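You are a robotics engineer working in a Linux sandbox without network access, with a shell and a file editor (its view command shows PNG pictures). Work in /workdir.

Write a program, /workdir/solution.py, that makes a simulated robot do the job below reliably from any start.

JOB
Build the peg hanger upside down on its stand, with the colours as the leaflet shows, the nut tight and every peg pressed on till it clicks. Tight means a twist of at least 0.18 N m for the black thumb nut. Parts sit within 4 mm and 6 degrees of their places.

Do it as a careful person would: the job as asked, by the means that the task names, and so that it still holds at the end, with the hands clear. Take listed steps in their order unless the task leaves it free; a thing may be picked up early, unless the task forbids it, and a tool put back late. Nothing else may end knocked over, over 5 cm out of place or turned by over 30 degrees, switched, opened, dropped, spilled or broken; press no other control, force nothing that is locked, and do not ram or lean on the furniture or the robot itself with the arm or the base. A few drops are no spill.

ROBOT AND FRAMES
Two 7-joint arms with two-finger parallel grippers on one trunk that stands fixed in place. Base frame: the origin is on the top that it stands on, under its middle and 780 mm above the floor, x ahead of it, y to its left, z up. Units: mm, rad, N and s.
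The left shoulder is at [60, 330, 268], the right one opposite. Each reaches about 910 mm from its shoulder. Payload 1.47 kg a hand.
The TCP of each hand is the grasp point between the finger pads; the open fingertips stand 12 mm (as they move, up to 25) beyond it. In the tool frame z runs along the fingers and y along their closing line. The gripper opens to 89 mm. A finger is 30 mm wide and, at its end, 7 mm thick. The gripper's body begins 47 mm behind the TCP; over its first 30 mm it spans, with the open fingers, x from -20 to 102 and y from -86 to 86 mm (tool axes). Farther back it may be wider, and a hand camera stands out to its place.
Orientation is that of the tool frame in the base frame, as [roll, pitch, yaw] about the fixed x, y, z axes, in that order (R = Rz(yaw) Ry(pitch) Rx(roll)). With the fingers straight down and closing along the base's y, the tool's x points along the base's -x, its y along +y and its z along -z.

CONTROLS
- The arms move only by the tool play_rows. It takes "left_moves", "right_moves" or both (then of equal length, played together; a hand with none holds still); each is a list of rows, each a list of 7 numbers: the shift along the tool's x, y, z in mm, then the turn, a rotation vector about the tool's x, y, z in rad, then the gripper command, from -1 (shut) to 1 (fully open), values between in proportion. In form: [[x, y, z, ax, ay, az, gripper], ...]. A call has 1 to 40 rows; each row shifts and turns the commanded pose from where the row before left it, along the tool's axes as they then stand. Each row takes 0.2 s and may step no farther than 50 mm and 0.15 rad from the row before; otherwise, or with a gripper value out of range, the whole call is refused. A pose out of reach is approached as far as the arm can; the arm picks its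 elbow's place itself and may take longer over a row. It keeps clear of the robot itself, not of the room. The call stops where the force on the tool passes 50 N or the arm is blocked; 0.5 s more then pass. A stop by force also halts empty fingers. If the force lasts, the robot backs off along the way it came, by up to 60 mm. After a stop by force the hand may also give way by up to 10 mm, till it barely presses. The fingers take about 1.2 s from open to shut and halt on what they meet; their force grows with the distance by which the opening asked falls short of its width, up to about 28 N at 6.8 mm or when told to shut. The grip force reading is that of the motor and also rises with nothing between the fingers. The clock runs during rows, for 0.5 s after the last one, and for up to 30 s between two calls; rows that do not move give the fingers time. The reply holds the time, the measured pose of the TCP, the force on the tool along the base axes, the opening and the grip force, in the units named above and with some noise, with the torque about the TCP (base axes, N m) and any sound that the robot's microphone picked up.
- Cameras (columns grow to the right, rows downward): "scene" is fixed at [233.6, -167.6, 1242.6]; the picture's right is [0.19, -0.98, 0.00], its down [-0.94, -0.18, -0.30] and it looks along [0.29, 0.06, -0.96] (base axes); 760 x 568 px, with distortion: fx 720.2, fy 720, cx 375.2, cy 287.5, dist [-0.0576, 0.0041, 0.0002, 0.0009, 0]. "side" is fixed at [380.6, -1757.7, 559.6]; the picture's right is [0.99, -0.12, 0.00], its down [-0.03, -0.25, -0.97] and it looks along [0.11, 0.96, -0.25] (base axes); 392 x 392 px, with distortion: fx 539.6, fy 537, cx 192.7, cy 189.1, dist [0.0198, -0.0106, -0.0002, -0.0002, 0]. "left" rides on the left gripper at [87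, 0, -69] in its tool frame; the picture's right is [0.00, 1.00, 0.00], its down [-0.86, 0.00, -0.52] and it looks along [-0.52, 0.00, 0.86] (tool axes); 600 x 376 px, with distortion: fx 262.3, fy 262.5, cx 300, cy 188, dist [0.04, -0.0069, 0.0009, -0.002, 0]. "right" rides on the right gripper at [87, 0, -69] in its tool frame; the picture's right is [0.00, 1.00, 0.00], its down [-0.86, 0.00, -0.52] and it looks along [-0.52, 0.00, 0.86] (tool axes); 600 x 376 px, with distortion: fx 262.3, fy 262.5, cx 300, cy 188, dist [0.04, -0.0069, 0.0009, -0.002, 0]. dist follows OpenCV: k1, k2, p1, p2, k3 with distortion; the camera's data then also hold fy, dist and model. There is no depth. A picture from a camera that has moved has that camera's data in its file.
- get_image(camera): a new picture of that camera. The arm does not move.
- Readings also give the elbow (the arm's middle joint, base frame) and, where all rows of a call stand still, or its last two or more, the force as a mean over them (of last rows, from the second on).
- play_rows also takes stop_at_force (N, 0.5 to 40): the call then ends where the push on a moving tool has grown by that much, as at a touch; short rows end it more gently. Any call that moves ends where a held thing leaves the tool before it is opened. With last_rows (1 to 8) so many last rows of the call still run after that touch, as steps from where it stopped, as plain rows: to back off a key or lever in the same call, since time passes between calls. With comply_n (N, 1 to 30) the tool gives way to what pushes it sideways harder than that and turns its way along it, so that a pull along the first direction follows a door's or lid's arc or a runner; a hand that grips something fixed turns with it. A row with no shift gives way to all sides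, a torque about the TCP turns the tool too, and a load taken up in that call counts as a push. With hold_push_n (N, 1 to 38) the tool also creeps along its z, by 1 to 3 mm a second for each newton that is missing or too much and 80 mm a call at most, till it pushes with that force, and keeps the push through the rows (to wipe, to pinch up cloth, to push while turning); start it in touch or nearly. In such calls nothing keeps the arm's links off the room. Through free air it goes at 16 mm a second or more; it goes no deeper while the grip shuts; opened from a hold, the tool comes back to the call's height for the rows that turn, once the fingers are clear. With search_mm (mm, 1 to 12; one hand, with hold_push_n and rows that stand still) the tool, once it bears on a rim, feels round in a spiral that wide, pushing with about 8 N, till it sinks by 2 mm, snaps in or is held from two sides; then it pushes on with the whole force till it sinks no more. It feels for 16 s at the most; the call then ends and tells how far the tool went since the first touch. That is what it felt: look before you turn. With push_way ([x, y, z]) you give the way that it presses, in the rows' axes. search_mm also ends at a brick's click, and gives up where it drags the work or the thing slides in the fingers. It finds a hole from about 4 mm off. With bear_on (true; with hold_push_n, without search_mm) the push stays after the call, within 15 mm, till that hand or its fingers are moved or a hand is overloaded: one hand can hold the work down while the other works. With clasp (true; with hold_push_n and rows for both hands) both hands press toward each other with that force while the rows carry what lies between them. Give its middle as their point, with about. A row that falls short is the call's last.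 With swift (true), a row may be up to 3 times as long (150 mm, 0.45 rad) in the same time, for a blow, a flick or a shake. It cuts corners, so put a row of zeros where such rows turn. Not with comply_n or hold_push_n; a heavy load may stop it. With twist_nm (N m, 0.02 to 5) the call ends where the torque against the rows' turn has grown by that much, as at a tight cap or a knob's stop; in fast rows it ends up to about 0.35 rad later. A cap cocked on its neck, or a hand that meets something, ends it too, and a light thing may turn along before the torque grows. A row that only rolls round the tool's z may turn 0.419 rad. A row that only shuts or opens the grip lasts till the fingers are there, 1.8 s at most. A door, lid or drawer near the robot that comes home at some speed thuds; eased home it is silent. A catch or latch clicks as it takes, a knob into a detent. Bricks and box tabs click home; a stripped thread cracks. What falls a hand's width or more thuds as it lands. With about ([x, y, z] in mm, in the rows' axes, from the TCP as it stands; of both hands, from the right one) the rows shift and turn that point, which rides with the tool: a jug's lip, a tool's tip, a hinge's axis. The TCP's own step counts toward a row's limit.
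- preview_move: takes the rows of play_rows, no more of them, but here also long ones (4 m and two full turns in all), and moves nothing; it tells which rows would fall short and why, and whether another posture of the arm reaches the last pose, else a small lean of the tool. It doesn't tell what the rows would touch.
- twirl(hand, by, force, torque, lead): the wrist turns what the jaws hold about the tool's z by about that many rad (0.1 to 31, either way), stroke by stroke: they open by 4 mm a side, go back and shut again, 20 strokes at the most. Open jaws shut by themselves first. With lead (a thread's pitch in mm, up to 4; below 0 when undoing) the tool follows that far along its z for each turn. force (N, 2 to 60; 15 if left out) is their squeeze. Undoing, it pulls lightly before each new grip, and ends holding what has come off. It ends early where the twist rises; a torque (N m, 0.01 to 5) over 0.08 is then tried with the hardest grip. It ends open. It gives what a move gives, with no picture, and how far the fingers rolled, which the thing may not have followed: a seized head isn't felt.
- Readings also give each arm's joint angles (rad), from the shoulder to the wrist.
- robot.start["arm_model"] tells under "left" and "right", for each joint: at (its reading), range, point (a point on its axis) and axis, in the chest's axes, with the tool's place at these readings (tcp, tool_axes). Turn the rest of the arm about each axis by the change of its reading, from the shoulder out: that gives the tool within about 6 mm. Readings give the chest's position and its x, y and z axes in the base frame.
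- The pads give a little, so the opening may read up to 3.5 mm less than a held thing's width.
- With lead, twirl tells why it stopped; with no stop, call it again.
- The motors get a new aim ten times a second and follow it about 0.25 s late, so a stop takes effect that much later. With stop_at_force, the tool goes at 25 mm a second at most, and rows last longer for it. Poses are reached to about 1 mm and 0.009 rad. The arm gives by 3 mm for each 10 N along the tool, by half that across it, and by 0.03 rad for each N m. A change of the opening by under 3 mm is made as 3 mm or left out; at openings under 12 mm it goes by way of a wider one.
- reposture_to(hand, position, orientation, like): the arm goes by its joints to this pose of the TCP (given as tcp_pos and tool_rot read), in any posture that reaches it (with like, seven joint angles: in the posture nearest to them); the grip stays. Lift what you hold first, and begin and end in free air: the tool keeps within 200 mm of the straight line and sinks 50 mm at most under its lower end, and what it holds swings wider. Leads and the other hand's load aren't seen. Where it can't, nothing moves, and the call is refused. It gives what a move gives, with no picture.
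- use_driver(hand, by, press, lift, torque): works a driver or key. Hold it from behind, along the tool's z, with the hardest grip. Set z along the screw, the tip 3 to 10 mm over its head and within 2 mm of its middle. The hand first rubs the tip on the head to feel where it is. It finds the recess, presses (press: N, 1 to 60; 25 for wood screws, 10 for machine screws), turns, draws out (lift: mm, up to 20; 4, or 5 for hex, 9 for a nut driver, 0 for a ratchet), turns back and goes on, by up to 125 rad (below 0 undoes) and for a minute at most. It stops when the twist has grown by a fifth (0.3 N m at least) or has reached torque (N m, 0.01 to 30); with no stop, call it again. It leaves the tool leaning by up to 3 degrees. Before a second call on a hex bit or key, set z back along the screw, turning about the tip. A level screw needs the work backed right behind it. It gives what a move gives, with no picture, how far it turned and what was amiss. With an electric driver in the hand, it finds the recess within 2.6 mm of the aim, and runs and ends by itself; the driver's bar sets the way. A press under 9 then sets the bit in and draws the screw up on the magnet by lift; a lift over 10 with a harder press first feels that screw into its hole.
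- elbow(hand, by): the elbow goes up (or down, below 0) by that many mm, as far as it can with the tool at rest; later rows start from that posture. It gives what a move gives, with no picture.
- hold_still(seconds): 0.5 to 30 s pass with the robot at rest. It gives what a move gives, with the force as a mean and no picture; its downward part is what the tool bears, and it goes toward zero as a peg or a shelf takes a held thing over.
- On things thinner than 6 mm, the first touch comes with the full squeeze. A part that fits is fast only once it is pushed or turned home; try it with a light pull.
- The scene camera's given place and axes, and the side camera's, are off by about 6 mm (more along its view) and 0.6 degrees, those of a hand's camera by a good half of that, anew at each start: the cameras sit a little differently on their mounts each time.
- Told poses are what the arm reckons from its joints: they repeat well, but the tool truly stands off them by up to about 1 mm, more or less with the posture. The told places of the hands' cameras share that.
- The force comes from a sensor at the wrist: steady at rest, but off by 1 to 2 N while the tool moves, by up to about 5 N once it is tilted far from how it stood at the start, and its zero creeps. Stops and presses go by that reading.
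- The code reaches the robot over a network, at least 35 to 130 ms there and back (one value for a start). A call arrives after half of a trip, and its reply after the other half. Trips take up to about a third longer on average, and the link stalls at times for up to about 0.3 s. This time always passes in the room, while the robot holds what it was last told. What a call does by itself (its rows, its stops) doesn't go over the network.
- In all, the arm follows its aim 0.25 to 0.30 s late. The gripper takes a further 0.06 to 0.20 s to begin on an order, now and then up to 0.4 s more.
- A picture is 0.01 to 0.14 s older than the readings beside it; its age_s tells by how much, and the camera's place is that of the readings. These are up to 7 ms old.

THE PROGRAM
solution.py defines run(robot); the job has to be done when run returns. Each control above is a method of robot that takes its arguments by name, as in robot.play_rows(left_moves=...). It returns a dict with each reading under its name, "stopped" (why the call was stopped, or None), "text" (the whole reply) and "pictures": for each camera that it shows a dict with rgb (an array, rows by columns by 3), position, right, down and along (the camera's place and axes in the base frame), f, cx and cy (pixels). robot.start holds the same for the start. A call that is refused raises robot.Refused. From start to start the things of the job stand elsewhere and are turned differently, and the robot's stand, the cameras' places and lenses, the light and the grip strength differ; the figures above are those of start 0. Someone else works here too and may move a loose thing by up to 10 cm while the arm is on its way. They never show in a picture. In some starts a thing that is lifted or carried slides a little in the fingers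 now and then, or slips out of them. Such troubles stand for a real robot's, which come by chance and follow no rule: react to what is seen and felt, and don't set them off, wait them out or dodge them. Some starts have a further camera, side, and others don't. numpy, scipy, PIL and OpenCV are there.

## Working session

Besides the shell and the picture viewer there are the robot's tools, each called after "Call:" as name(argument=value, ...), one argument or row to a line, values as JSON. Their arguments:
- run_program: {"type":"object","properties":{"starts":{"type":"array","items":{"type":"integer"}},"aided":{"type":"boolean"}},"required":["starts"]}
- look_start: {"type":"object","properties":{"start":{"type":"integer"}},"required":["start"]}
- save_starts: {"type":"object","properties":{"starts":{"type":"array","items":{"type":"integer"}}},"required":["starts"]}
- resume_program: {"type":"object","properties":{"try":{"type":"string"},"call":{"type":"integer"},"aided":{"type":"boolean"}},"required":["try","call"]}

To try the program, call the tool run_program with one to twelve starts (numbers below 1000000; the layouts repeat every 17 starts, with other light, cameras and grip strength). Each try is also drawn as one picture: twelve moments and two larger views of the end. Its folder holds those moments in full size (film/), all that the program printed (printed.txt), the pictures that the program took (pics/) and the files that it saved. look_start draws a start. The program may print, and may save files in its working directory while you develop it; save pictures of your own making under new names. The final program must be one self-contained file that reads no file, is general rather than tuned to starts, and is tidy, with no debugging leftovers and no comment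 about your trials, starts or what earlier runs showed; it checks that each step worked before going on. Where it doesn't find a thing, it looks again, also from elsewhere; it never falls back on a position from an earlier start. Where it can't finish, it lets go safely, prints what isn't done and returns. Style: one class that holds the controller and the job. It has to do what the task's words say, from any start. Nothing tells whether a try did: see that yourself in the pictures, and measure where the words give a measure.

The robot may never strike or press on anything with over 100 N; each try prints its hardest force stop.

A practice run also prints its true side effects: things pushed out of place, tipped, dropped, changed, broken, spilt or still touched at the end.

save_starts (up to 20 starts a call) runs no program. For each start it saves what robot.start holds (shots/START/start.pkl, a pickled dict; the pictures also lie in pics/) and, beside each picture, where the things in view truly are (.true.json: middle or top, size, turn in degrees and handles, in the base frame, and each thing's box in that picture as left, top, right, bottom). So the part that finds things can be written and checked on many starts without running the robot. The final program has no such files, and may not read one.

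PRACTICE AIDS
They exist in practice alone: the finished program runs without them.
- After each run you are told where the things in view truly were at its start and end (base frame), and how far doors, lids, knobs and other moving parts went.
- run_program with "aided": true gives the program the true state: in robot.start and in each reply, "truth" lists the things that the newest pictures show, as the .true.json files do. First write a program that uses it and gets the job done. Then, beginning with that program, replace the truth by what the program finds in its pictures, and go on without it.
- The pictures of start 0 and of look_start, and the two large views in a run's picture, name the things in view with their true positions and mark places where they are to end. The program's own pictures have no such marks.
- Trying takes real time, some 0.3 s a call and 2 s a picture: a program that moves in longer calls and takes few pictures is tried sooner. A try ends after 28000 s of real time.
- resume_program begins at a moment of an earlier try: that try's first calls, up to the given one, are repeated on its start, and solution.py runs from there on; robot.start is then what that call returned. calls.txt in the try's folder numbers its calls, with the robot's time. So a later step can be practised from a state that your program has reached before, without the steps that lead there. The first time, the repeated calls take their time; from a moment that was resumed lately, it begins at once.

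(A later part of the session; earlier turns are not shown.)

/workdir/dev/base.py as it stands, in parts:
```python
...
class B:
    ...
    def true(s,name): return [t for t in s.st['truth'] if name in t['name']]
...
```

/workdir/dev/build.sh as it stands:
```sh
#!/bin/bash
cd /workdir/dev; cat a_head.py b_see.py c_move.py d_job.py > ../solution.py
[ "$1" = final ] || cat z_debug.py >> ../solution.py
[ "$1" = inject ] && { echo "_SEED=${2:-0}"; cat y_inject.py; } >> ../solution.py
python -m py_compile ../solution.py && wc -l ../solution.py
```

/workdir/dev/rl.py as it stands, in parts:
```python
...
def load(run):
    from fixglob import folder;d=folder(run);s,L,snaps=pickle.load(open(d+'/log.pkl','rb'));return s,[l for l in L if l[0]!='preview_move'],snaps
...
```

```bash
cd /workdir/runs; ls 044_start1035 044_start1035/film | head -40; head -c 1500 044_start1035/calls.txt; echo; for d in 044_*; do echo $d snaps $(grep -c -i snap $d/calls.txt) twist $(grep -c "twist_nm" $d/calls.txt) thud $(grep -c -i "thud\|crack" $d/calls.txt); done
```

```text
044_start1035:
calls.txt
film
film.png
pics
printed.txt
solution.py

044_start1035/film:
00_0s.png
01_45s.png
02_106s.png
03_169s.png
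04_273s.png
05_435s.png
06_673s.png
07_835s.png
08_1029s.png
09_1298s.png
10_1608s.png
11_1934s.png
1 6.4 s play_rows
2 6.5 s get_image
3 11.9 s play_rows
4 11.9 s get_image
5 15.6 s play_rows
6 15.6 s get_image
7 21.0 s play_rows
8 21.1 s get_image
9 26.1 s play_rows
10 26.1 s get_image
11 29.9 s play_rows
12 31.2 s elbow
13 31.3 s get_image
14 37.5 s play_rows
15 37.5 s get_image
16 40.3 s play_rows
17 42.1 s play_rows
18 42.1 s get_image
19 44.7 s play_rows
20 47.1 s play_rows
21 47.1 s get_image
22 51.0 s play_rows
23 53.4 s play_rows
24 53.4 s get_image
25 55.6 s play_rows
26 57.0 s play_rows
27 57.0 s get_image
28 61.0 s play_rows
29 63.4 s play_rows
30 63.5 s get_image
31 80.2 s play_rows
32 84.0 s play_rows
33 84.0 s get_image
34 87.8 s play_rows
35 87.8 s get_image
36 94.0 s play_rows
37 94.1 s get_image
38 96.9 s play_rows
39 96.9 s get_image
40 99.5 s play_rows
41 102.0 s play_rows
42 102.0 s get_image
43 105.8 s play_rows
44 108.4 s play_rows
45 108.4 s get_image
46 110.6 s play_rows
47 111.8 s play_rows
48 111.8 s get_image
49 115.9 s play_rows
50 118.3 s play_rows
51 118.4 s get_image
52 123.5 s play_rows
53 127.6 s preview_move
54 132.6 s play_rows
55 133.9 s elbow
56 136.6 s play_rows
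57 136.7 s get_image
58 138.3 s play_rows
59 140.7 s play_rows
60 142.8 s play_rows
61 144.2 s play_rows
62 144.2 s get_image
63 145.8 s play_rows
64 147.4 s play_rows
65 151.8 s play_rows
66 152.5 s preview_move
67 155.9 s play_rows
68 157.0 s elbow
69 159.8 s play_rows
70 159.8 s get_image
71 162.8 s play_rows
72 164.0 s play_rows
73 165.2 s play_rows
74 166.3 s play_rows
75 
044_start1024 snaps 0 twist 0 thud 0
044_start1025 snaps 0 twist 0 thud 0
044_start1026 snaps 0 twist 0 thud 0
044_start1027 snaps 0 twist 0 thud 0
044_start1028 snaps 0 twist 0 thud 0
044_start1029 snaps 0 twist 0 thud 0
044_start1030 snaps 0 twist 0 thud 0
044_start1031 snaps 0 twist 0 thud 0
044_start1032 snaps 0 twist 0 thud 0
044_start1033 snaps 0 twist 0 thud 0
044_start1034 snaps 0 twist 0 thud 0
044_start1035 snaps 0 twist 0 thud 0
```

View /workdir/runs/044_start1035/film.png

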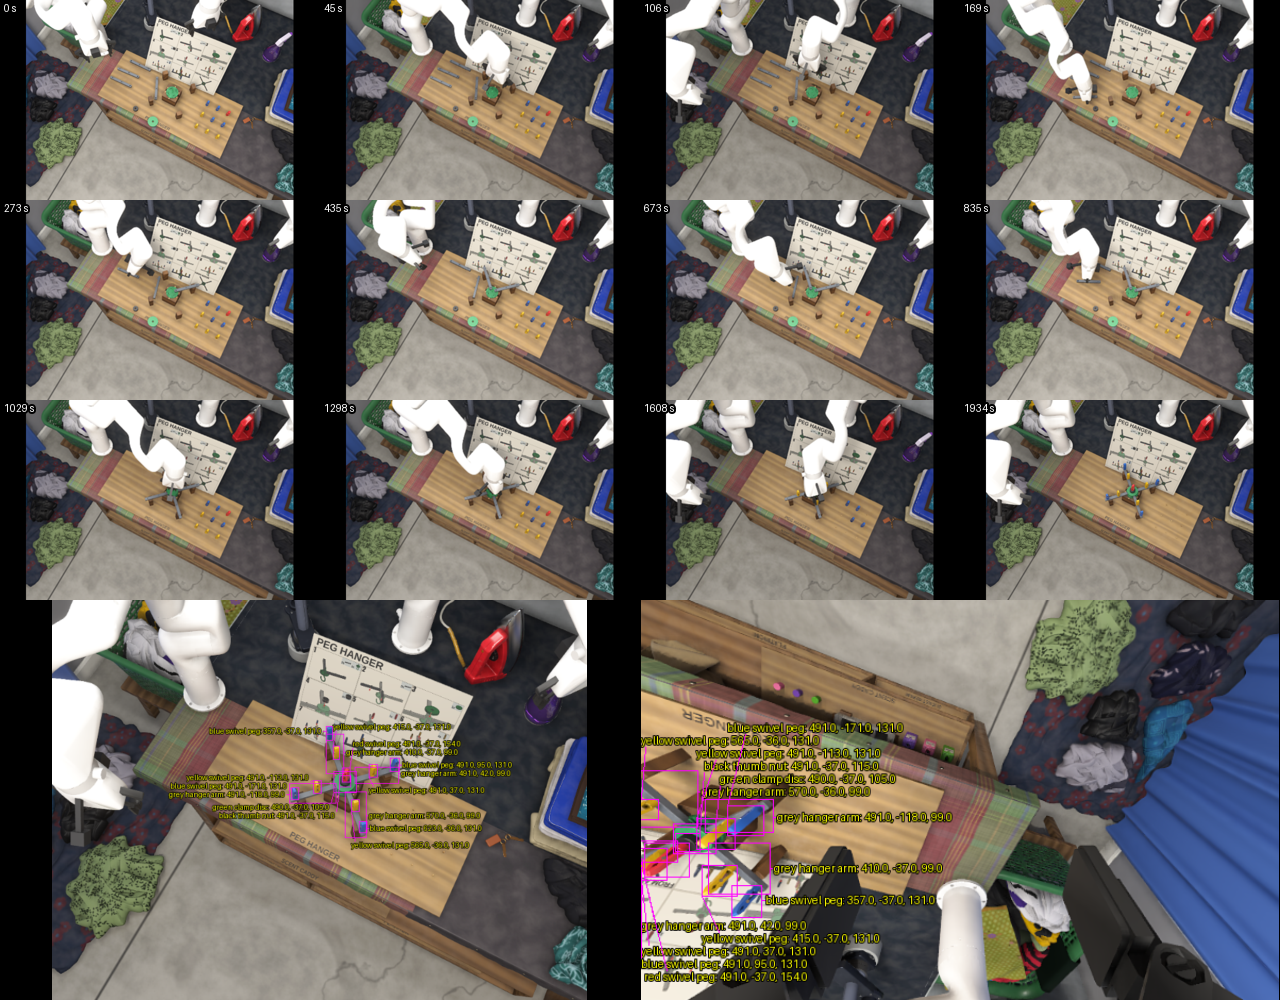

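```bash
cd /workdir/runs; for d in 040_* 042_*; do echo "$d: $(grep 'measure_hanger' $d/trace.txt | sed -E 's/.*fit\(P\(([-0-9. ]+) y([-0-9.]+).*/\1/' | awk '{printf "(%.1f,%.1f) ", $1-490, $2+37.5}')"; done; grep -m3 "calibrate" 042_start1012/trace.txt | cut -c1-300
```

```text
040_start1000: (1.7,-1.0) (1.1,-1.0) (1.5,-0.4) (1.0,-0.4) (1.6,-0.1) (1.4,-0.1) (1.7,-0.1) (1.4,0.0) (0.9,-1.7) (1.4,-0.6) (1.2,-0.6) (0.7,-1.0) (0.4,-1.4) (0.5,-1.4) 
040_start1001: (-0.8,-0.5) (0.1,-0.3) (0.5,-0.1) (-0.1,-0.5) (-0.2,-0.5) (0.1,-0.4) (0.8,0.5) (-0.3,-0.4) (0.0,-0.7) (0.6,0.4) (0.2,0.1) (0.2,-0.6) 
040_start1002: (-0.6,0.4) (-0.2,0.1) (-0.2,-0.1) (-0.6,0.0) (-0.7,0.1) (-0.6,0.0) (-0.4,0.1) (-1.2,-0.4) (-0.8,-0.5) (-0.6,-0.2) (-0.3,0.4) (-0.2,0.3) 
040_start1003: (1.4,-0.3) (1.4,-0.6) (1.5,-0.3) (1.0,-0.4) (1.4,-1.0) (1.2,-1.2) (2.1,0.4) (1.1,-0.6) (1.1,-0.5) (1.5,-0.3) 
040_start1004: (-0.3,0.3) (-1.0,-0.4) (-0.4,0.6) (-0.3,0.6) (-0.7,-0.1) (-0.5,0.4) (-0.7,0.0) (-1.0,0.0) (-1.1,0.1) (-0.4,0.6) (-0.3,-0.2) (-0.3,0.8) 
040_start1005: (0.3,0.2) (-0.3,-1.1) (-0.8,-0.6) (-0.9,-0.4) (-0.6,-0.6) (-0.1,-0.5) (-0.2,-0.4) (-0.4,-0.6) (-0.5,-0.9) (-0.1,-0.4) (-0.1,-0.2) 
040_start1006: (0.7,-0.2) (0.1,-0.1) (0.2,0.0) (-0.2,-0.3) (-0.2,-0.7) (-0.1,-1.1) (-0.3,-0.7) (0.1,0.3) (0.1,-0.3) (0.3,0.0) (0.9,0.2) 
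040_start1007: (0.2,-0.8) (0.2,-0.9) (0.3,0.5) (0.4,0.4) (1.1,-0.4) (1.5,0.1) (0.1,-0.6) (0.5,-0.2) (0.5,-0.9) (1.0,0.1) (1.3,0.2) 
040_start1008: (-0.1,-0.5) (-0.5,-1.5) (0.0,-1.1) (-0.9,-1.4) (0.1,-1.6) (-0.4,-1.8) (-0.2,-1.5) (-0.4,-0.9) (-0.4,-1.3) (-0.4,-1.2) (-0.7,-1.2) 
040_start1009: (2.3,-0.8) (1.6,-1.6) (1.6,-1.4) (0.9,-2.2) (1.0,-2.1) (1.0,-2.2) (1.9,-1.3) (0.8,-2.0) (0.9,-2.3) (0.9,-2.1) (1.1,-1.3) 
040_start1010: (0.5,-1.7) (0.2,-1.6) (0.3,-1.6) (0.0,-1.7) (0.2,-1.2) (0.5,-1.2) (0.4,-0.7) (0.7,-1.0) (0.0,-1.6) (0.3,-1.1) (0.0,-1.5) 
040_start1011: (-1.4,0.5) 
042_start1012: (-0.3,-0.3) (-0.3,-0.7) (0.0,-0.7) (-0.1,0.0) (-0.3,-0.6) (0.2,-0.7) (0.3,-0.4) (0.2,0.2) (0.1,-0.7) (0.2,-0.6) (-0.1,-0.6) (0.6,0.3) 
042_start1013: (1.5,0.2) (0.9,-0.9) (0.0,-0.2) (-0.4,-0.8) (0.1,-1.4) (1.2,-0.6) (-0.1,-1.1) (-0.5,-1.1) (-0.2,-1.2) (0.4,-0.7) (-0.8,-0.9) (-1.2,-1.1) 
042_start1014: (2.3,0.8) (1.2,0.3) (0.1,-0.7) (-0.3,-1.3) (0.0,-1.1) (0.0,-1.2) (0.3,-1.1) (-0.1,-1.1) (0.3,-0.7) (0.7,-0.3) (-0.1,-0.7) 
042_start1015: (-0.6,-2.4) (-0.7,-2.6) (-0.7,-2.5) (-0.7,-1.7) (-0.3,-2.5) (0.3,-2.4) (-0.6,-2.3) (-0.5,-1.4) (-0.9,-2.2) (-0.6,-2.0) (-0.1,-1.7) 
042_start1016: (0.0,-1.3) (-0.5,-1.7) (-0.1,-1.0) (-1.5,-0.9) (-0.4,-0.8) (1.0,-0.2) (0.2,-1.0) (-0.2,-0.6) (-0.4,-0.8) (0.2,-0.3) (0.6,-0.4) (-0.4,-0.7) (-0.3,-1.1) (-0.5,-1.4) (-0.7,-0.7) (-0.5,-0.5) 
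042_start1017: (0.4,-0.2) (-0.9,0.0) (-0.6,-0.2) (-0.3,0.3) (0.0,1.0) (0.3,0.7) (-0.7,-0.4) (-0.7,0.5) (0.3,0.3) (0.7,0.4) 
042_start1018: (0.1,0.1) (0.9,-0.8) (0.2,0.2) (-0.7,-1.4) (-0.5,-1.2) (-0.5,-1.9) (-0.7,-0.8) (-0.1,0.2) (-0.4,-1.1) (-0.6,-0.7) (0.2,0.2) 
042_start1019: (0.6,-2.6) (0.5,-1.9) (0.5,-1.8) (0.6,-1.6) (1.3,-1.2) (1.8,-1.2) (0.6,-1.6) (1.0,-1.2) (1.1,-1.3) (1.7,-1.4) (1.6,-1.2) (1.1,-0.8) 
042_start1020: (3.1,-0.7) (1.9,-0.9) (2.1,-0.6) (1.9,-0.5) (2.2,-0.1) (2.5,-0.1) (1.5,-1.1) (2.0,-0.5) (2.2,-0.3) (2.8,-0.3) (2.3,-1.3) (1.8,-1.6) (1.9,-0.4) (1.9,-0.3) 
042_start1021: (0.9,0.8) (1.2,0.4) (0.9,0.5) (0.6,0.6) (1.0,0.5) (0.4,-0.7) (0.2,-0.3) (0.5,0.1) (0.3,-0.3) (0.2,0.0) 
042_start1022: (0.4,-0.1) (0.0,-0.2) (-0.2,-0.4) (-0.8,1.0) (-0.3,-0.5) (-0.5,-1.0) (-0.2,-0.5) (-0.3,-0.2) (-0.4,-0.8) (0.5,-0.5) (0.3,0.2) 
042_start1023: (1.6,-0.5) (1.6,-0.4) (1.9,-0.2) (0.7,-1.2) (1.5,-0.4) (1.9,-0.6) (1.4,-0.6) (0.9,-1.2) (1.0,-1.3) (2.3,-1.0) (2.1,-0.1) (1.4,0.1) (1.3,-0.6) 
 = calibrate [11] -> True  pic 12 1.2s
 = calibrate [8] -> True  pic 20 0.9s
```

```bash
cd /workdir; python - <<'E'
import glob,cv2,numpy as np
ims=[]
for d in sorted(glob.glob('runs/044_*')):
    f=sorted(glob.glob(d+'/film/*.png'))[-1]
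    im=cv2.imread(f); im=cv2.resize(im,(420,315)); cv2.putText(im,d[-4:],(5,20),0,0.7,(0,255,255),2); ims.append(im)
cv2.imwrite('pics/c13_a.png',np.vstack([np.hstack(ims[i:i+4]) for i in (0,4,8)]))
E
cat dev/mk.py; cat dev/p_swivel.py; cat dev/z_debug.py | head -120
```

```text
"""mk.py RUN CALL [probe.py]: a dev build that resumes from the snapshot of RUN at CALL"""
import sys,glob,pickle,base64,subprocess
subprocess.run(['/workdir/dev/build.sh'])
s,L,snaps=pickle.load(open(__import__('fixglob').folder(sys.argv[1])+'/log.pkl','rb'))
print('snapshots',sorted(snaps));c=int(sys.argv[2]);c=max(k for k in snaps if k<=c)
src=open('/workdir/solution.py').read()
body=open(sys.argv[3]).read() if len(sys.argv)>3 else 'def probe(b): b.run()\n'
src=src.replace('    try: b.run()\n','    try: _restore(b); probe(b)\n').replace('b=_state[\'b\']=PegHangerBuilder(r)','b=_state[\'b\']=PegHangerBuilder.__new__(PegHangerBuilder); b.robot=r; r.n=%d'%int(sys.argv[2]))
src+='''
def _restore(b):
    import base64
    b.__dict__.update(pickle.loads(base64.b64decode(%r)))
    b.__dict__.setdefault('mirages',[]); b.__dict__.setdefault('failed_poses',[])
    b.reading={**b.reading,**{k:v for k,v in b.robot.start.items() if k!='pictures'}}; b.aim=b.tool
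'''%base64.b64encode(pickle.dumps({k:({a:x for a,x in v.items() if a not in('pictures','truth')} if k=='reading' else v) for k,v in pickle.loads(snaps[c]).items()})).decode()+body
open('/workdir/solution.py','w').write(src)

n=int(sys.argv[2]);print('resume at call',[i for i,l in enumerate(L,1) if l[0]!='preview_move'][n-1])
def probe(b):
    g=b.free_seats;turns=iter([90,45,90,135,90,90,45,90,90,90,90,90]*3)
    def free(name):
        t=next(turns);S=g(name)
        for s in S:
            a=round(heading(s.offset[:,0])/DEGREE)%180
            s.cost=1 if a==t else 200
        return S
    b.free_seats=free
    global _snap
    _snap=lambda s:None
    b.run()


# ---- development only ----
import sys, pickle, time, traceback, os
np.set_printoptions(precision=2, suppress=True, linewidth=200)
class _Robot:
    def __init__(s, robot):
        s.r=robot; s.start=robot.start; s.Refused=robot.Refused; s.n=0; s.pics=0; s.log=[]; s.truth=robot.start.get('truth',[])
    def __getattr__(s, name):
        def f(**k):
            r=getattr(s.r,name)(**k); s.n+=name!='preview_move'; s.pics+=name=='get_image'
            if r.get('truth'): s.truth=r['truth']
            d={a:b for a,b in r.items() if a!='pictures'}
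            if name=='get_image': d['pictures']={c:{**p,'rgb':cv2.imencode('.png',np.asarray(p['rgb'],np.uint8))[1]} for c,p in r['pictures'].items()}
            s.log.append((name,k,d))
            if name=='preview_move':
                if 'short' in r['text']: _out('  preview:',r['text'][28:150])
            elif name!='get_image':
                h=_state['b'].hand.name
                ex=' | '.join(l for l in r['text'].split('\n') if not l.startswith(('time','left_','right_','chest','right joints','left joints')))
                ex=ex.replace("the force on the tool changed by as much as was asked; the commanded pose now lies on the row's line, as far along as the tool got",'touch')
                _out('  #%d %s t%.0f'%(s.n,name[:5],r['time']),h[0],r[h+'_tcp_pos'],'F',r[h+'_ft_force'],'w',r[h+'_grip_width'],'j',' '.join('%.1f'%x for x in r[h+'_joint angles']),ex)
            return r
        return f
_depth=[0]; _file=open('trace.txt','w'); _state={}
def _out(*a): print(' '*_depth[0]+' '.join(str(x) for x in a),file=_file,flush=True)
def _f(x):
    if isinstance(x,np.ndarray) and x.shape==(4,4):
        if x[2,2]<-0.3:
            y,l=yaw_and_lean(x); return 'T(%.1f %.1f %.1f y%.1f p%.0f r%.0f)'%(*x[:3,3],y/DEGREE,l[1]/DEGREE,l[0]/DEGREE)
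        return 'P(%.1f %.1f %.1f y%.1f t%.1f)'%(*x[:3,3],heading(x[:,0])/DEGREE,np.arccos(min(x[2,2],1))/DEGREE)
    if isinstance(x,SimpleNamespace):
        if hasattr(x,'name'): return x.name+_f(x.pose)+('s%.2f'%x.score if hasattr(x,'score') else '')
        if hasattr(x,'shift'): return 'slide(c%.0f %s %s)'%(x.cost,_f(x.tool),x.shift)
        if hasattr(x,'opening'): return 'grasp(c%.0f o%.0f %s)'%(x.cost,x.opening,_f(inverse(x.grip)))
        if hasattr(x,'offset'): return 'seat'+_f(_state['b'].place_of(x))
        if hasattr(x,'support'): return 'fit(%s %.2f n%d)'%(_f(x.pose),x.support,x.count)
        return '.'
    if isinstance(x,(list,tuple)): return '[%d]'%len(x) if len(x)>3 else '['+' '.join(_f(y) for y in x)+']'
    if isinstance(x,float): return '%.2f'%x
    return str(x) if not isinstance(x,np.ndarray) else '~'
def _true(name,pose):
    c=carry(pose,[0,0,10 if name=='arm' else PARTS[name].height/2]); tt=[t for t in _state['b'].robot.truth if name+' ' in t['name']+' ']
    if not tt: return ''
    t=min(tt,key=lambda t:norm(t['centre']-c)); return 'TRUE %s y%s t%s d%s'%(t['centre'],t['yaw'],t['tilt'],(t['centre']-c).round(1))
def _wrap(name,extra=None,enter=False):
    g=getattr(PegHangerBuilder,name,None)
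    if g is None: return
    def f(s,*a,**k):
        t0=time.process_time()
        if enter: _out('>',name,*[_f(x) for x in a],'call',s.robot.n); _depth[0]+=1
        if name in('mount','tighten','straighten'): _snap(s)
        if name!='measure_built' or sys._getframe(1).f_code.co_name!='sits': _state['last']=_state['fits']=[]
        try: r=g(s,*a,**k)
        finally: _depth[0]-=enter
        if name=='measure_built' and sys._getframe(1).f_code.co_name=='sits': return r
        if name=='match_hands': _out('  offset',s.left.offset[:3,3],turn_of(s.left.offset)/DEGREE,'at stand',(inverse(s.left.offset)@s.stand-s.stand)[:3,3],'mount',s.left.mount_error[:3,3],turn_of(s.left.mount_error)/DEGREE)
        if name=='inspect': _out('  skews',np.round([s.skew(a.pose)/DEGREE for a in s.built_parts('arm')],1),'stray -','hub',np.round((inverse(s.stand)@s.hub)[:2,3],1),'TRUE',sorted((round(t['yaw']/90+3)%4,int(wrap(t['yaw'],90))) for t in s.robot.truth if 'hanger arm' in t['name'] and 95<t['centre'][2]<101),[t['yaw']-45 for t in s.robot.truth if 'hub' in t['name']])
        if name=='examine' and sys._getframe(1).f_code.co_name!='pick': return r
        _out('<' if enter else '=',name,*([] if enter else [_f(x) for x in a[:1]]),'->',_f(r),extra(s,a,r) if extra else '','pic',s.robot.pics,'%.1fs'%(time.process_time()-t0))
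        return r
    setattr(PegHangerBuilder,name,f)
_snaps={}
def _snap(s):
    ps=s.loose+s.built; vs=[p.views for p in ps]
    for p in ps: p.views=[]
    _snaps[s.robot.n]=pickle.dumps({k:v for k,v in s.__dict__.items() if k!='robot'})
    for p,v in zip(ps,vs): p.views=v
_align=PegHangerBuilder.align
def _al(s,*a,**k):
    r=_align(s,*a,**k); _state.setdefault('fits',[]).append(r); return r
PegHangerBuilder.align=_al
_fits=lambda s,a,r:' '.join(_f(x) for x in _state['fits'][-3:])
for _n in ('mount','fetch','pick','insert','put_aside','hunt','tighten','survey','clear_round_stand','press','straighten','inspect','press_from_above','match_hands','park','ease_arm','slide_out','swivel'): _wrap(_n,enter=True)
for _n in ('plan','plan_slide','lower','feel_in','travel','calibrate','find_leaflet','read_leaflet','release'): _wrap(_n)
_wrap('grip_confirmed',_fits)
_wrap('find',lambda s,a,r:' '.join(_f(p)+' '+_true(p.name,p.pose) for p in s.loose if p.name==a[0]))
_wrap('measure_grip',lambda s,a,r:' '.join('%.2f n%d'%(f.support,f.count) for f in (_state['fits'][0],max(_state['fits'][1:],key=lambda f:f.support*f.count)))+' slid '+str((max(_state['fits'][1:],key=lambda f:f.support*f.count).pose-_state['fits'][0].pose)[:3,3].round(1))+' now '+_f(s.tool@s.held.grip)+_true(s.held.name,s.tool@s.held.grip) if s.held else '')
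_wrap('measure_hanger',_fits);_wrap('examine',lambda s,a,r:_true(r.name,r.pose) if r else '');_wrap('bears_twist',lambda s,a,r:s.read('wrist_torque'));_wrap('measure_hub',_fits);_wrap('measure_built',lambda s,a,r:_fits(s,a,r)+_true(a[0].name,a[0].pose));_wrap('sits',lambda s,a,r:_f(_state['last'][0])+_true(a[0].name,a[0].pose));_wrap('swing',lambda s,a,r:'%.2f'%(a[1]/DEGREE))
def _loud(name):
    g=getattr(PegHangerBuilder,name)
    def f(s):
        try: return g(s)
        except RuntimeError: raise
        except Exception: print(traceback.format_exc()[-700:]); raise
    setattr(PegHangerBuilder,name,f)
_loud('build');_loud('withdraw')
def run(robot):
    r=_Robot(robot); b=_state['b']=PegHangerBuilder(r)
    try: b.run()
    except Exception: print(traceback.format_exc()[-700:])
    finally:
        print('calls',r.n,'pics',r.pics,'time',b.reading['time'],'cpu %.0f'%time.process_time())
        pickle.dump((r.start,r.log,_snaps),open('log.pkl','wb'))
```

View /workdir/pics/c13_a.png

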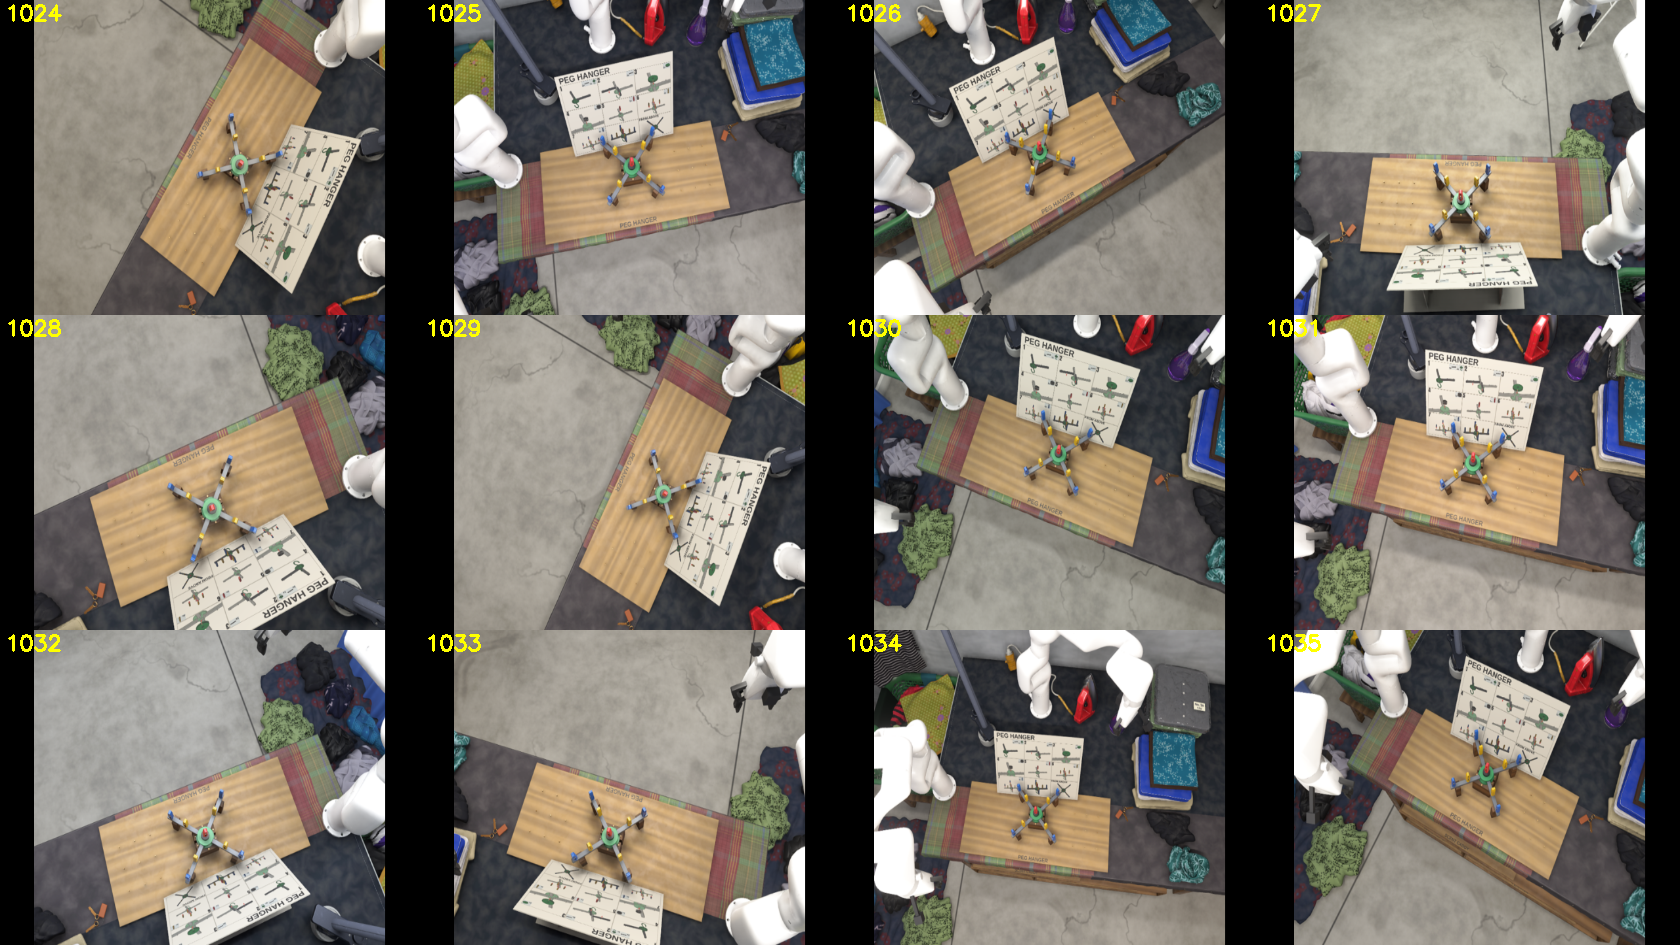

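```bash
cd /workdir/runs; for d in 040_* 042_*; do echo "$d: $(grep 'skews' $d/trace.txt | tail -11 | sed -E 's/.*hub \[([^]]*)\].*/(\1)/' | tr -s ' ' | tr '\n' ' ') last $(grep 'skews' $d/trace.txt | tail -1 | sed -E 's/.*skews (\[[^]]*\]).*/\1/')"; done; cd ..; python - <<'E'
import json,glob
for s in (6,0,4):
    for f in glob.glob(f'shots/{s}/pics/*scene*.true.json'):
        t=json.load(open(f))
        t=t if isinstance(t,list) else t.get('things',t)
        print(s,[ {k:v for k,v in x.items() if k!='box'} for x in t if 'hub' in x['name'] or 'stand' in x['name']])
E
```

```text
040_start1000: (-0.6 -0.2) (0.2 0. ) (-0.3 0.4) (0.4 0.1) (0.2 0.3) (0.5 0. ) (0.4 0.3) (-1.2 -0.6) (-0.2 0. ) (-0.9 0.1) (-1.3 0. )  last [-0.4  0.8  0.1  0.5]
040_start1001: (-0.3 -0.1) ( 0.1 -0.2) (-0.6 -0.1) (-0.7 -0. ) (-0.4 -0.2) ( 0.7 -0. ) (-0.7 0.1) (-0.7 -0.3) (0.5 0.1) (0. 0.1) (-0.5 -0.4)  last [ 0.5 -0.8  0.2  0.4]
040_start1002: (0.3 0. ) ( 0.1 -0.1) (-0.1 0.2) (-0.1 0.3) (-0.1 0.2) (0.1 0.2) (-0.8 0.3) (-0.6 0. ) (-0.3 0. ) (0.4 0.2) (0.5 0.1)  last [-0.5 -0.1 -0.7 -0.3]
040_start1003: ( 0.1 -0.1) (-0.1 -0.2) (-0.3 -0.4) (-0. -0.3) (-0.5 -0.1) (-0.6 -0.7) (-0.9 -0.7) ( 0.9 -0.2) (-0.5 -0.2) (-0.5 -0.1) (-0.1 -0.3)  last [-0.3 -0.3 -0.4 -0.4]
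040_start1004: (-0.9 0.1) (0.2 0.4) (0.3 0.4) (-0.6 0.1) (-0.1 0.3) (-0.4 0.2) (-0.7 0.4) (-0.6 0.5) (0.2 0.5) (-0.3 -0.3) (0.5 0.5)  last [-0.9  0.4 -0.3 -0.8]
040_start1005: (-0.2 -0.3) (-1.6 -0.8) (-1.5 -0.1) (-1.5 0.2) (-1.4 -0.2) (-1. -0.5) (-1. -0.4) (-1.2 -0.4) (-1.5 -0.6) (-0.9 -0.5) (-0.8 -0.3)  last [-0.2 -0.5  0.7 -0.6]
040_start1006: ( 0. -0.2) (-0.3 0.3) (-0.2 0.3) (-0.6 0.3) (-0.9 0.1) (-1.2 -0.2) (-1. 0.2) (-0.1 0.6) (-0.5 0.2) (-0.1 0.3) ( 0.5 -0. )  last [-0.   0.7  0.1 -0.2]
040_start1007: (-0.7 -0.3) (-0.8 -0.4) (0.3 0.5) (0.3 0.4) ( 0.2 -0.7) ( 0.9 -0.6) (-0.6 -0.2) (-0. -0.1) (-0.5 -0.6) ( 0.5 -0.3) ( 0.8 -0.4)  last [ 0.5  0.4  0.3 -0.5]
040_start1008: (-0.7 -0.3) (-1.7 -0.7) (-1.1 -0.8) (-2. -0.4) (-1.4 -1.2) (-1.9 -1. ) (-1.5 -0.9) (-1.2 -0.4) (-1.5 -0.7) (-1.4 -0.6) (-1.7 -0.4)  last [-0.5 -0.3  0.6 -0.5]
040_start1009: ( 0. -1.2) (-1.1 -1.2) (-0.9 -1.1) (-2. -1.1) (-1.8 -1.2) (-1.9 -1.2) (-0.7 -1.2) (-1.9 -1. ) (-2.1 -1.2) (-1.9 -1.1) (-1.2 -0.7)  last [-0.4 -0.9  0.5  0.3]
040_start1010: (-0.9 -1. ) (-1.1 -0.7) (-1. -0.8) (-1.2 -0.6) (-0.8 -0.4) (-0.6 -0.6) (-0.3 -0.2) (-0.2 -0.6) (-1.2 -0.5) (-0.6 -0.4) (-1. -0.5)  last [-0.6 -0.2  0.2 -0.5]
040_start1011: (-0.2 -0. ) (0.1 0. ) (0.4 0.6) (0.7 0.5) (-0.6 0.4) (-0.6 0.2) (-0.7 0.6)  last [-1.4 -1.9 -2.1 -1. ]
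042_start1012: (-1.1 -0. ) (-0.8 -0.3) (-0.4 0.3) (-1. -0.) (-0.7 -0.4) (-0.4 -0.2) (0. 0.2) (-0.8 -0.3) (-0.6 -0.3) (-0.8 -0.1) (0.3 0. )  last [-0.6  0.5 -0.2 -0.2]
042_start1013: (-0. -0.8) (-0.2 0.3) (-0.9 0.2) (-0.9 -0.6) ( 0.3 -0.7) (-0.9 -0.2) (-1.2 0.1) (-1. -0.2) (-0.3 -0.3) (-1.3 0.4) (-1.7 0.5)  last [ 0.2 -0.  -0.1 -0.4]
042_start1014: ( 1.7 -0.2) (0.6 0.3) (-0.8 0.3) (-1.6 0.1) (-1.2 0.1) (-1.3 0.1) (-1. -0.2) (-1.3 0.2) (-0.7 0.1) (-0.2 0.2) (-1.1 0.5)  last [ 0.3 -0.8  0.5 -0.4]
042_start1015: (-1.2 -0.8) (-1.4 -0.9) (-1.3 -0.8) (-0.8 -0.3) (-1. -1.1) (-0.5 -1.5) (-1.1 -0.8) (-0.4 -0.2) (-1.3 -0.5) (-0.9 -0.5) (-0.3 -0.7)  last [ 0.8  0.  -0.2 -0.3]
042_start1016: ( 0.9 -0.5) (-0.2 -0.5) (-0.2 -0. ) (-0.5 0.1) ( 0.3 -0.1) ( 0.5 -0.4) (-0.4 0.1) (-0.6 -0.2) (-1. -0.4) (-0.6 0.4) (-0.4 0.3)  last [-0.8  0.1  0.3  0.7]
042_start1017: (-0.4 -0.4) (0.4 0.1) (-0.4 1.1) (-0.4 0.7) (0.2 1. ) (0.9 1.2) (0.9 0.8) (-0.6 0.7) (0. 1.4) (0.7 0.5) (1. 0.3)  last [-0.8 -0.3 -0.6 -0.1]
042_start1018: (-0.2 0. ) (-0.3 -1.1) (-0.1 0. ) (-1.9 -0.4) (-1.6 -0.4) (-2.1 -0.9) (-1.5 -0. ) (-0.3 0.2) (-1.4 -0.4) (-1.3 0. ) (-0.2 0.1)  last [-0.6  0.2 -0.3  0.2]
042_start1019: (-0.5 -0.1) (-0.4 0. ) (-0.1 0.1) ( 0.7 -0.1) ( 0.9 -0.5) (-0.1 0.1) (0.4 0.1) ( 0.4 -0. ) ( 0.7 -0.5) ( 0.8 -0.3) (0.8 0.3)  last [-0.6  0.9 -0.  -0.3]
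042_start1020: (-0.6 -0.2) (-0.2 -0.1) ( 0.1 -0.3) (-1.4 -0.3) (-0.6 -0.2) (-0.2 -0.2) ( 0.2 -0.6) (-0.9 -1. ) (-1.4 -0.9) (-0.6 -0. ) (-0.5 -0.1)  last [-0.8  0.6  0.1  0.7]
042_start1021: (0.5 0.2) (0.6 0.4) ( 0.6 -0.2) (0.4 0.1) (0.2 0.3) ( 0.4 -0. ) (-0.8 -0.4) (-0.6 -0. ) (-0.2 0.1) (-0.6 -0.1) (-0.4 0.2)  last [-0.2  0.9 -0.1 -0. ]
042_start1022: (-0. -0.3) (-0.3 -0.1) (-0.7 -0.1) (-0.1 1.3) (-0.8 -0.1) (-1.3 -0.3) (-0.8 -0.2) (-0.6 0.1) (-1.1 -0.2) (-0.2 -0.7) ( 0.1 -0. )  last [ 0.6  0.4  0.5 -0.5]
042_start1023: ( 0.6 -0.1) (-0.9 0. ) (0.2 0. ) ( 0.4 -0.4) ( 0. -0.) (-0.8 -0.1) (-0.8 -0.2) ( 0.3 -1. ) ( 0.9 -0.2) (0.5 0.4) (-0.1 0. )  last [ 0.3  0.2 -0.5  0.6]
6 []
0 []
4 []
```

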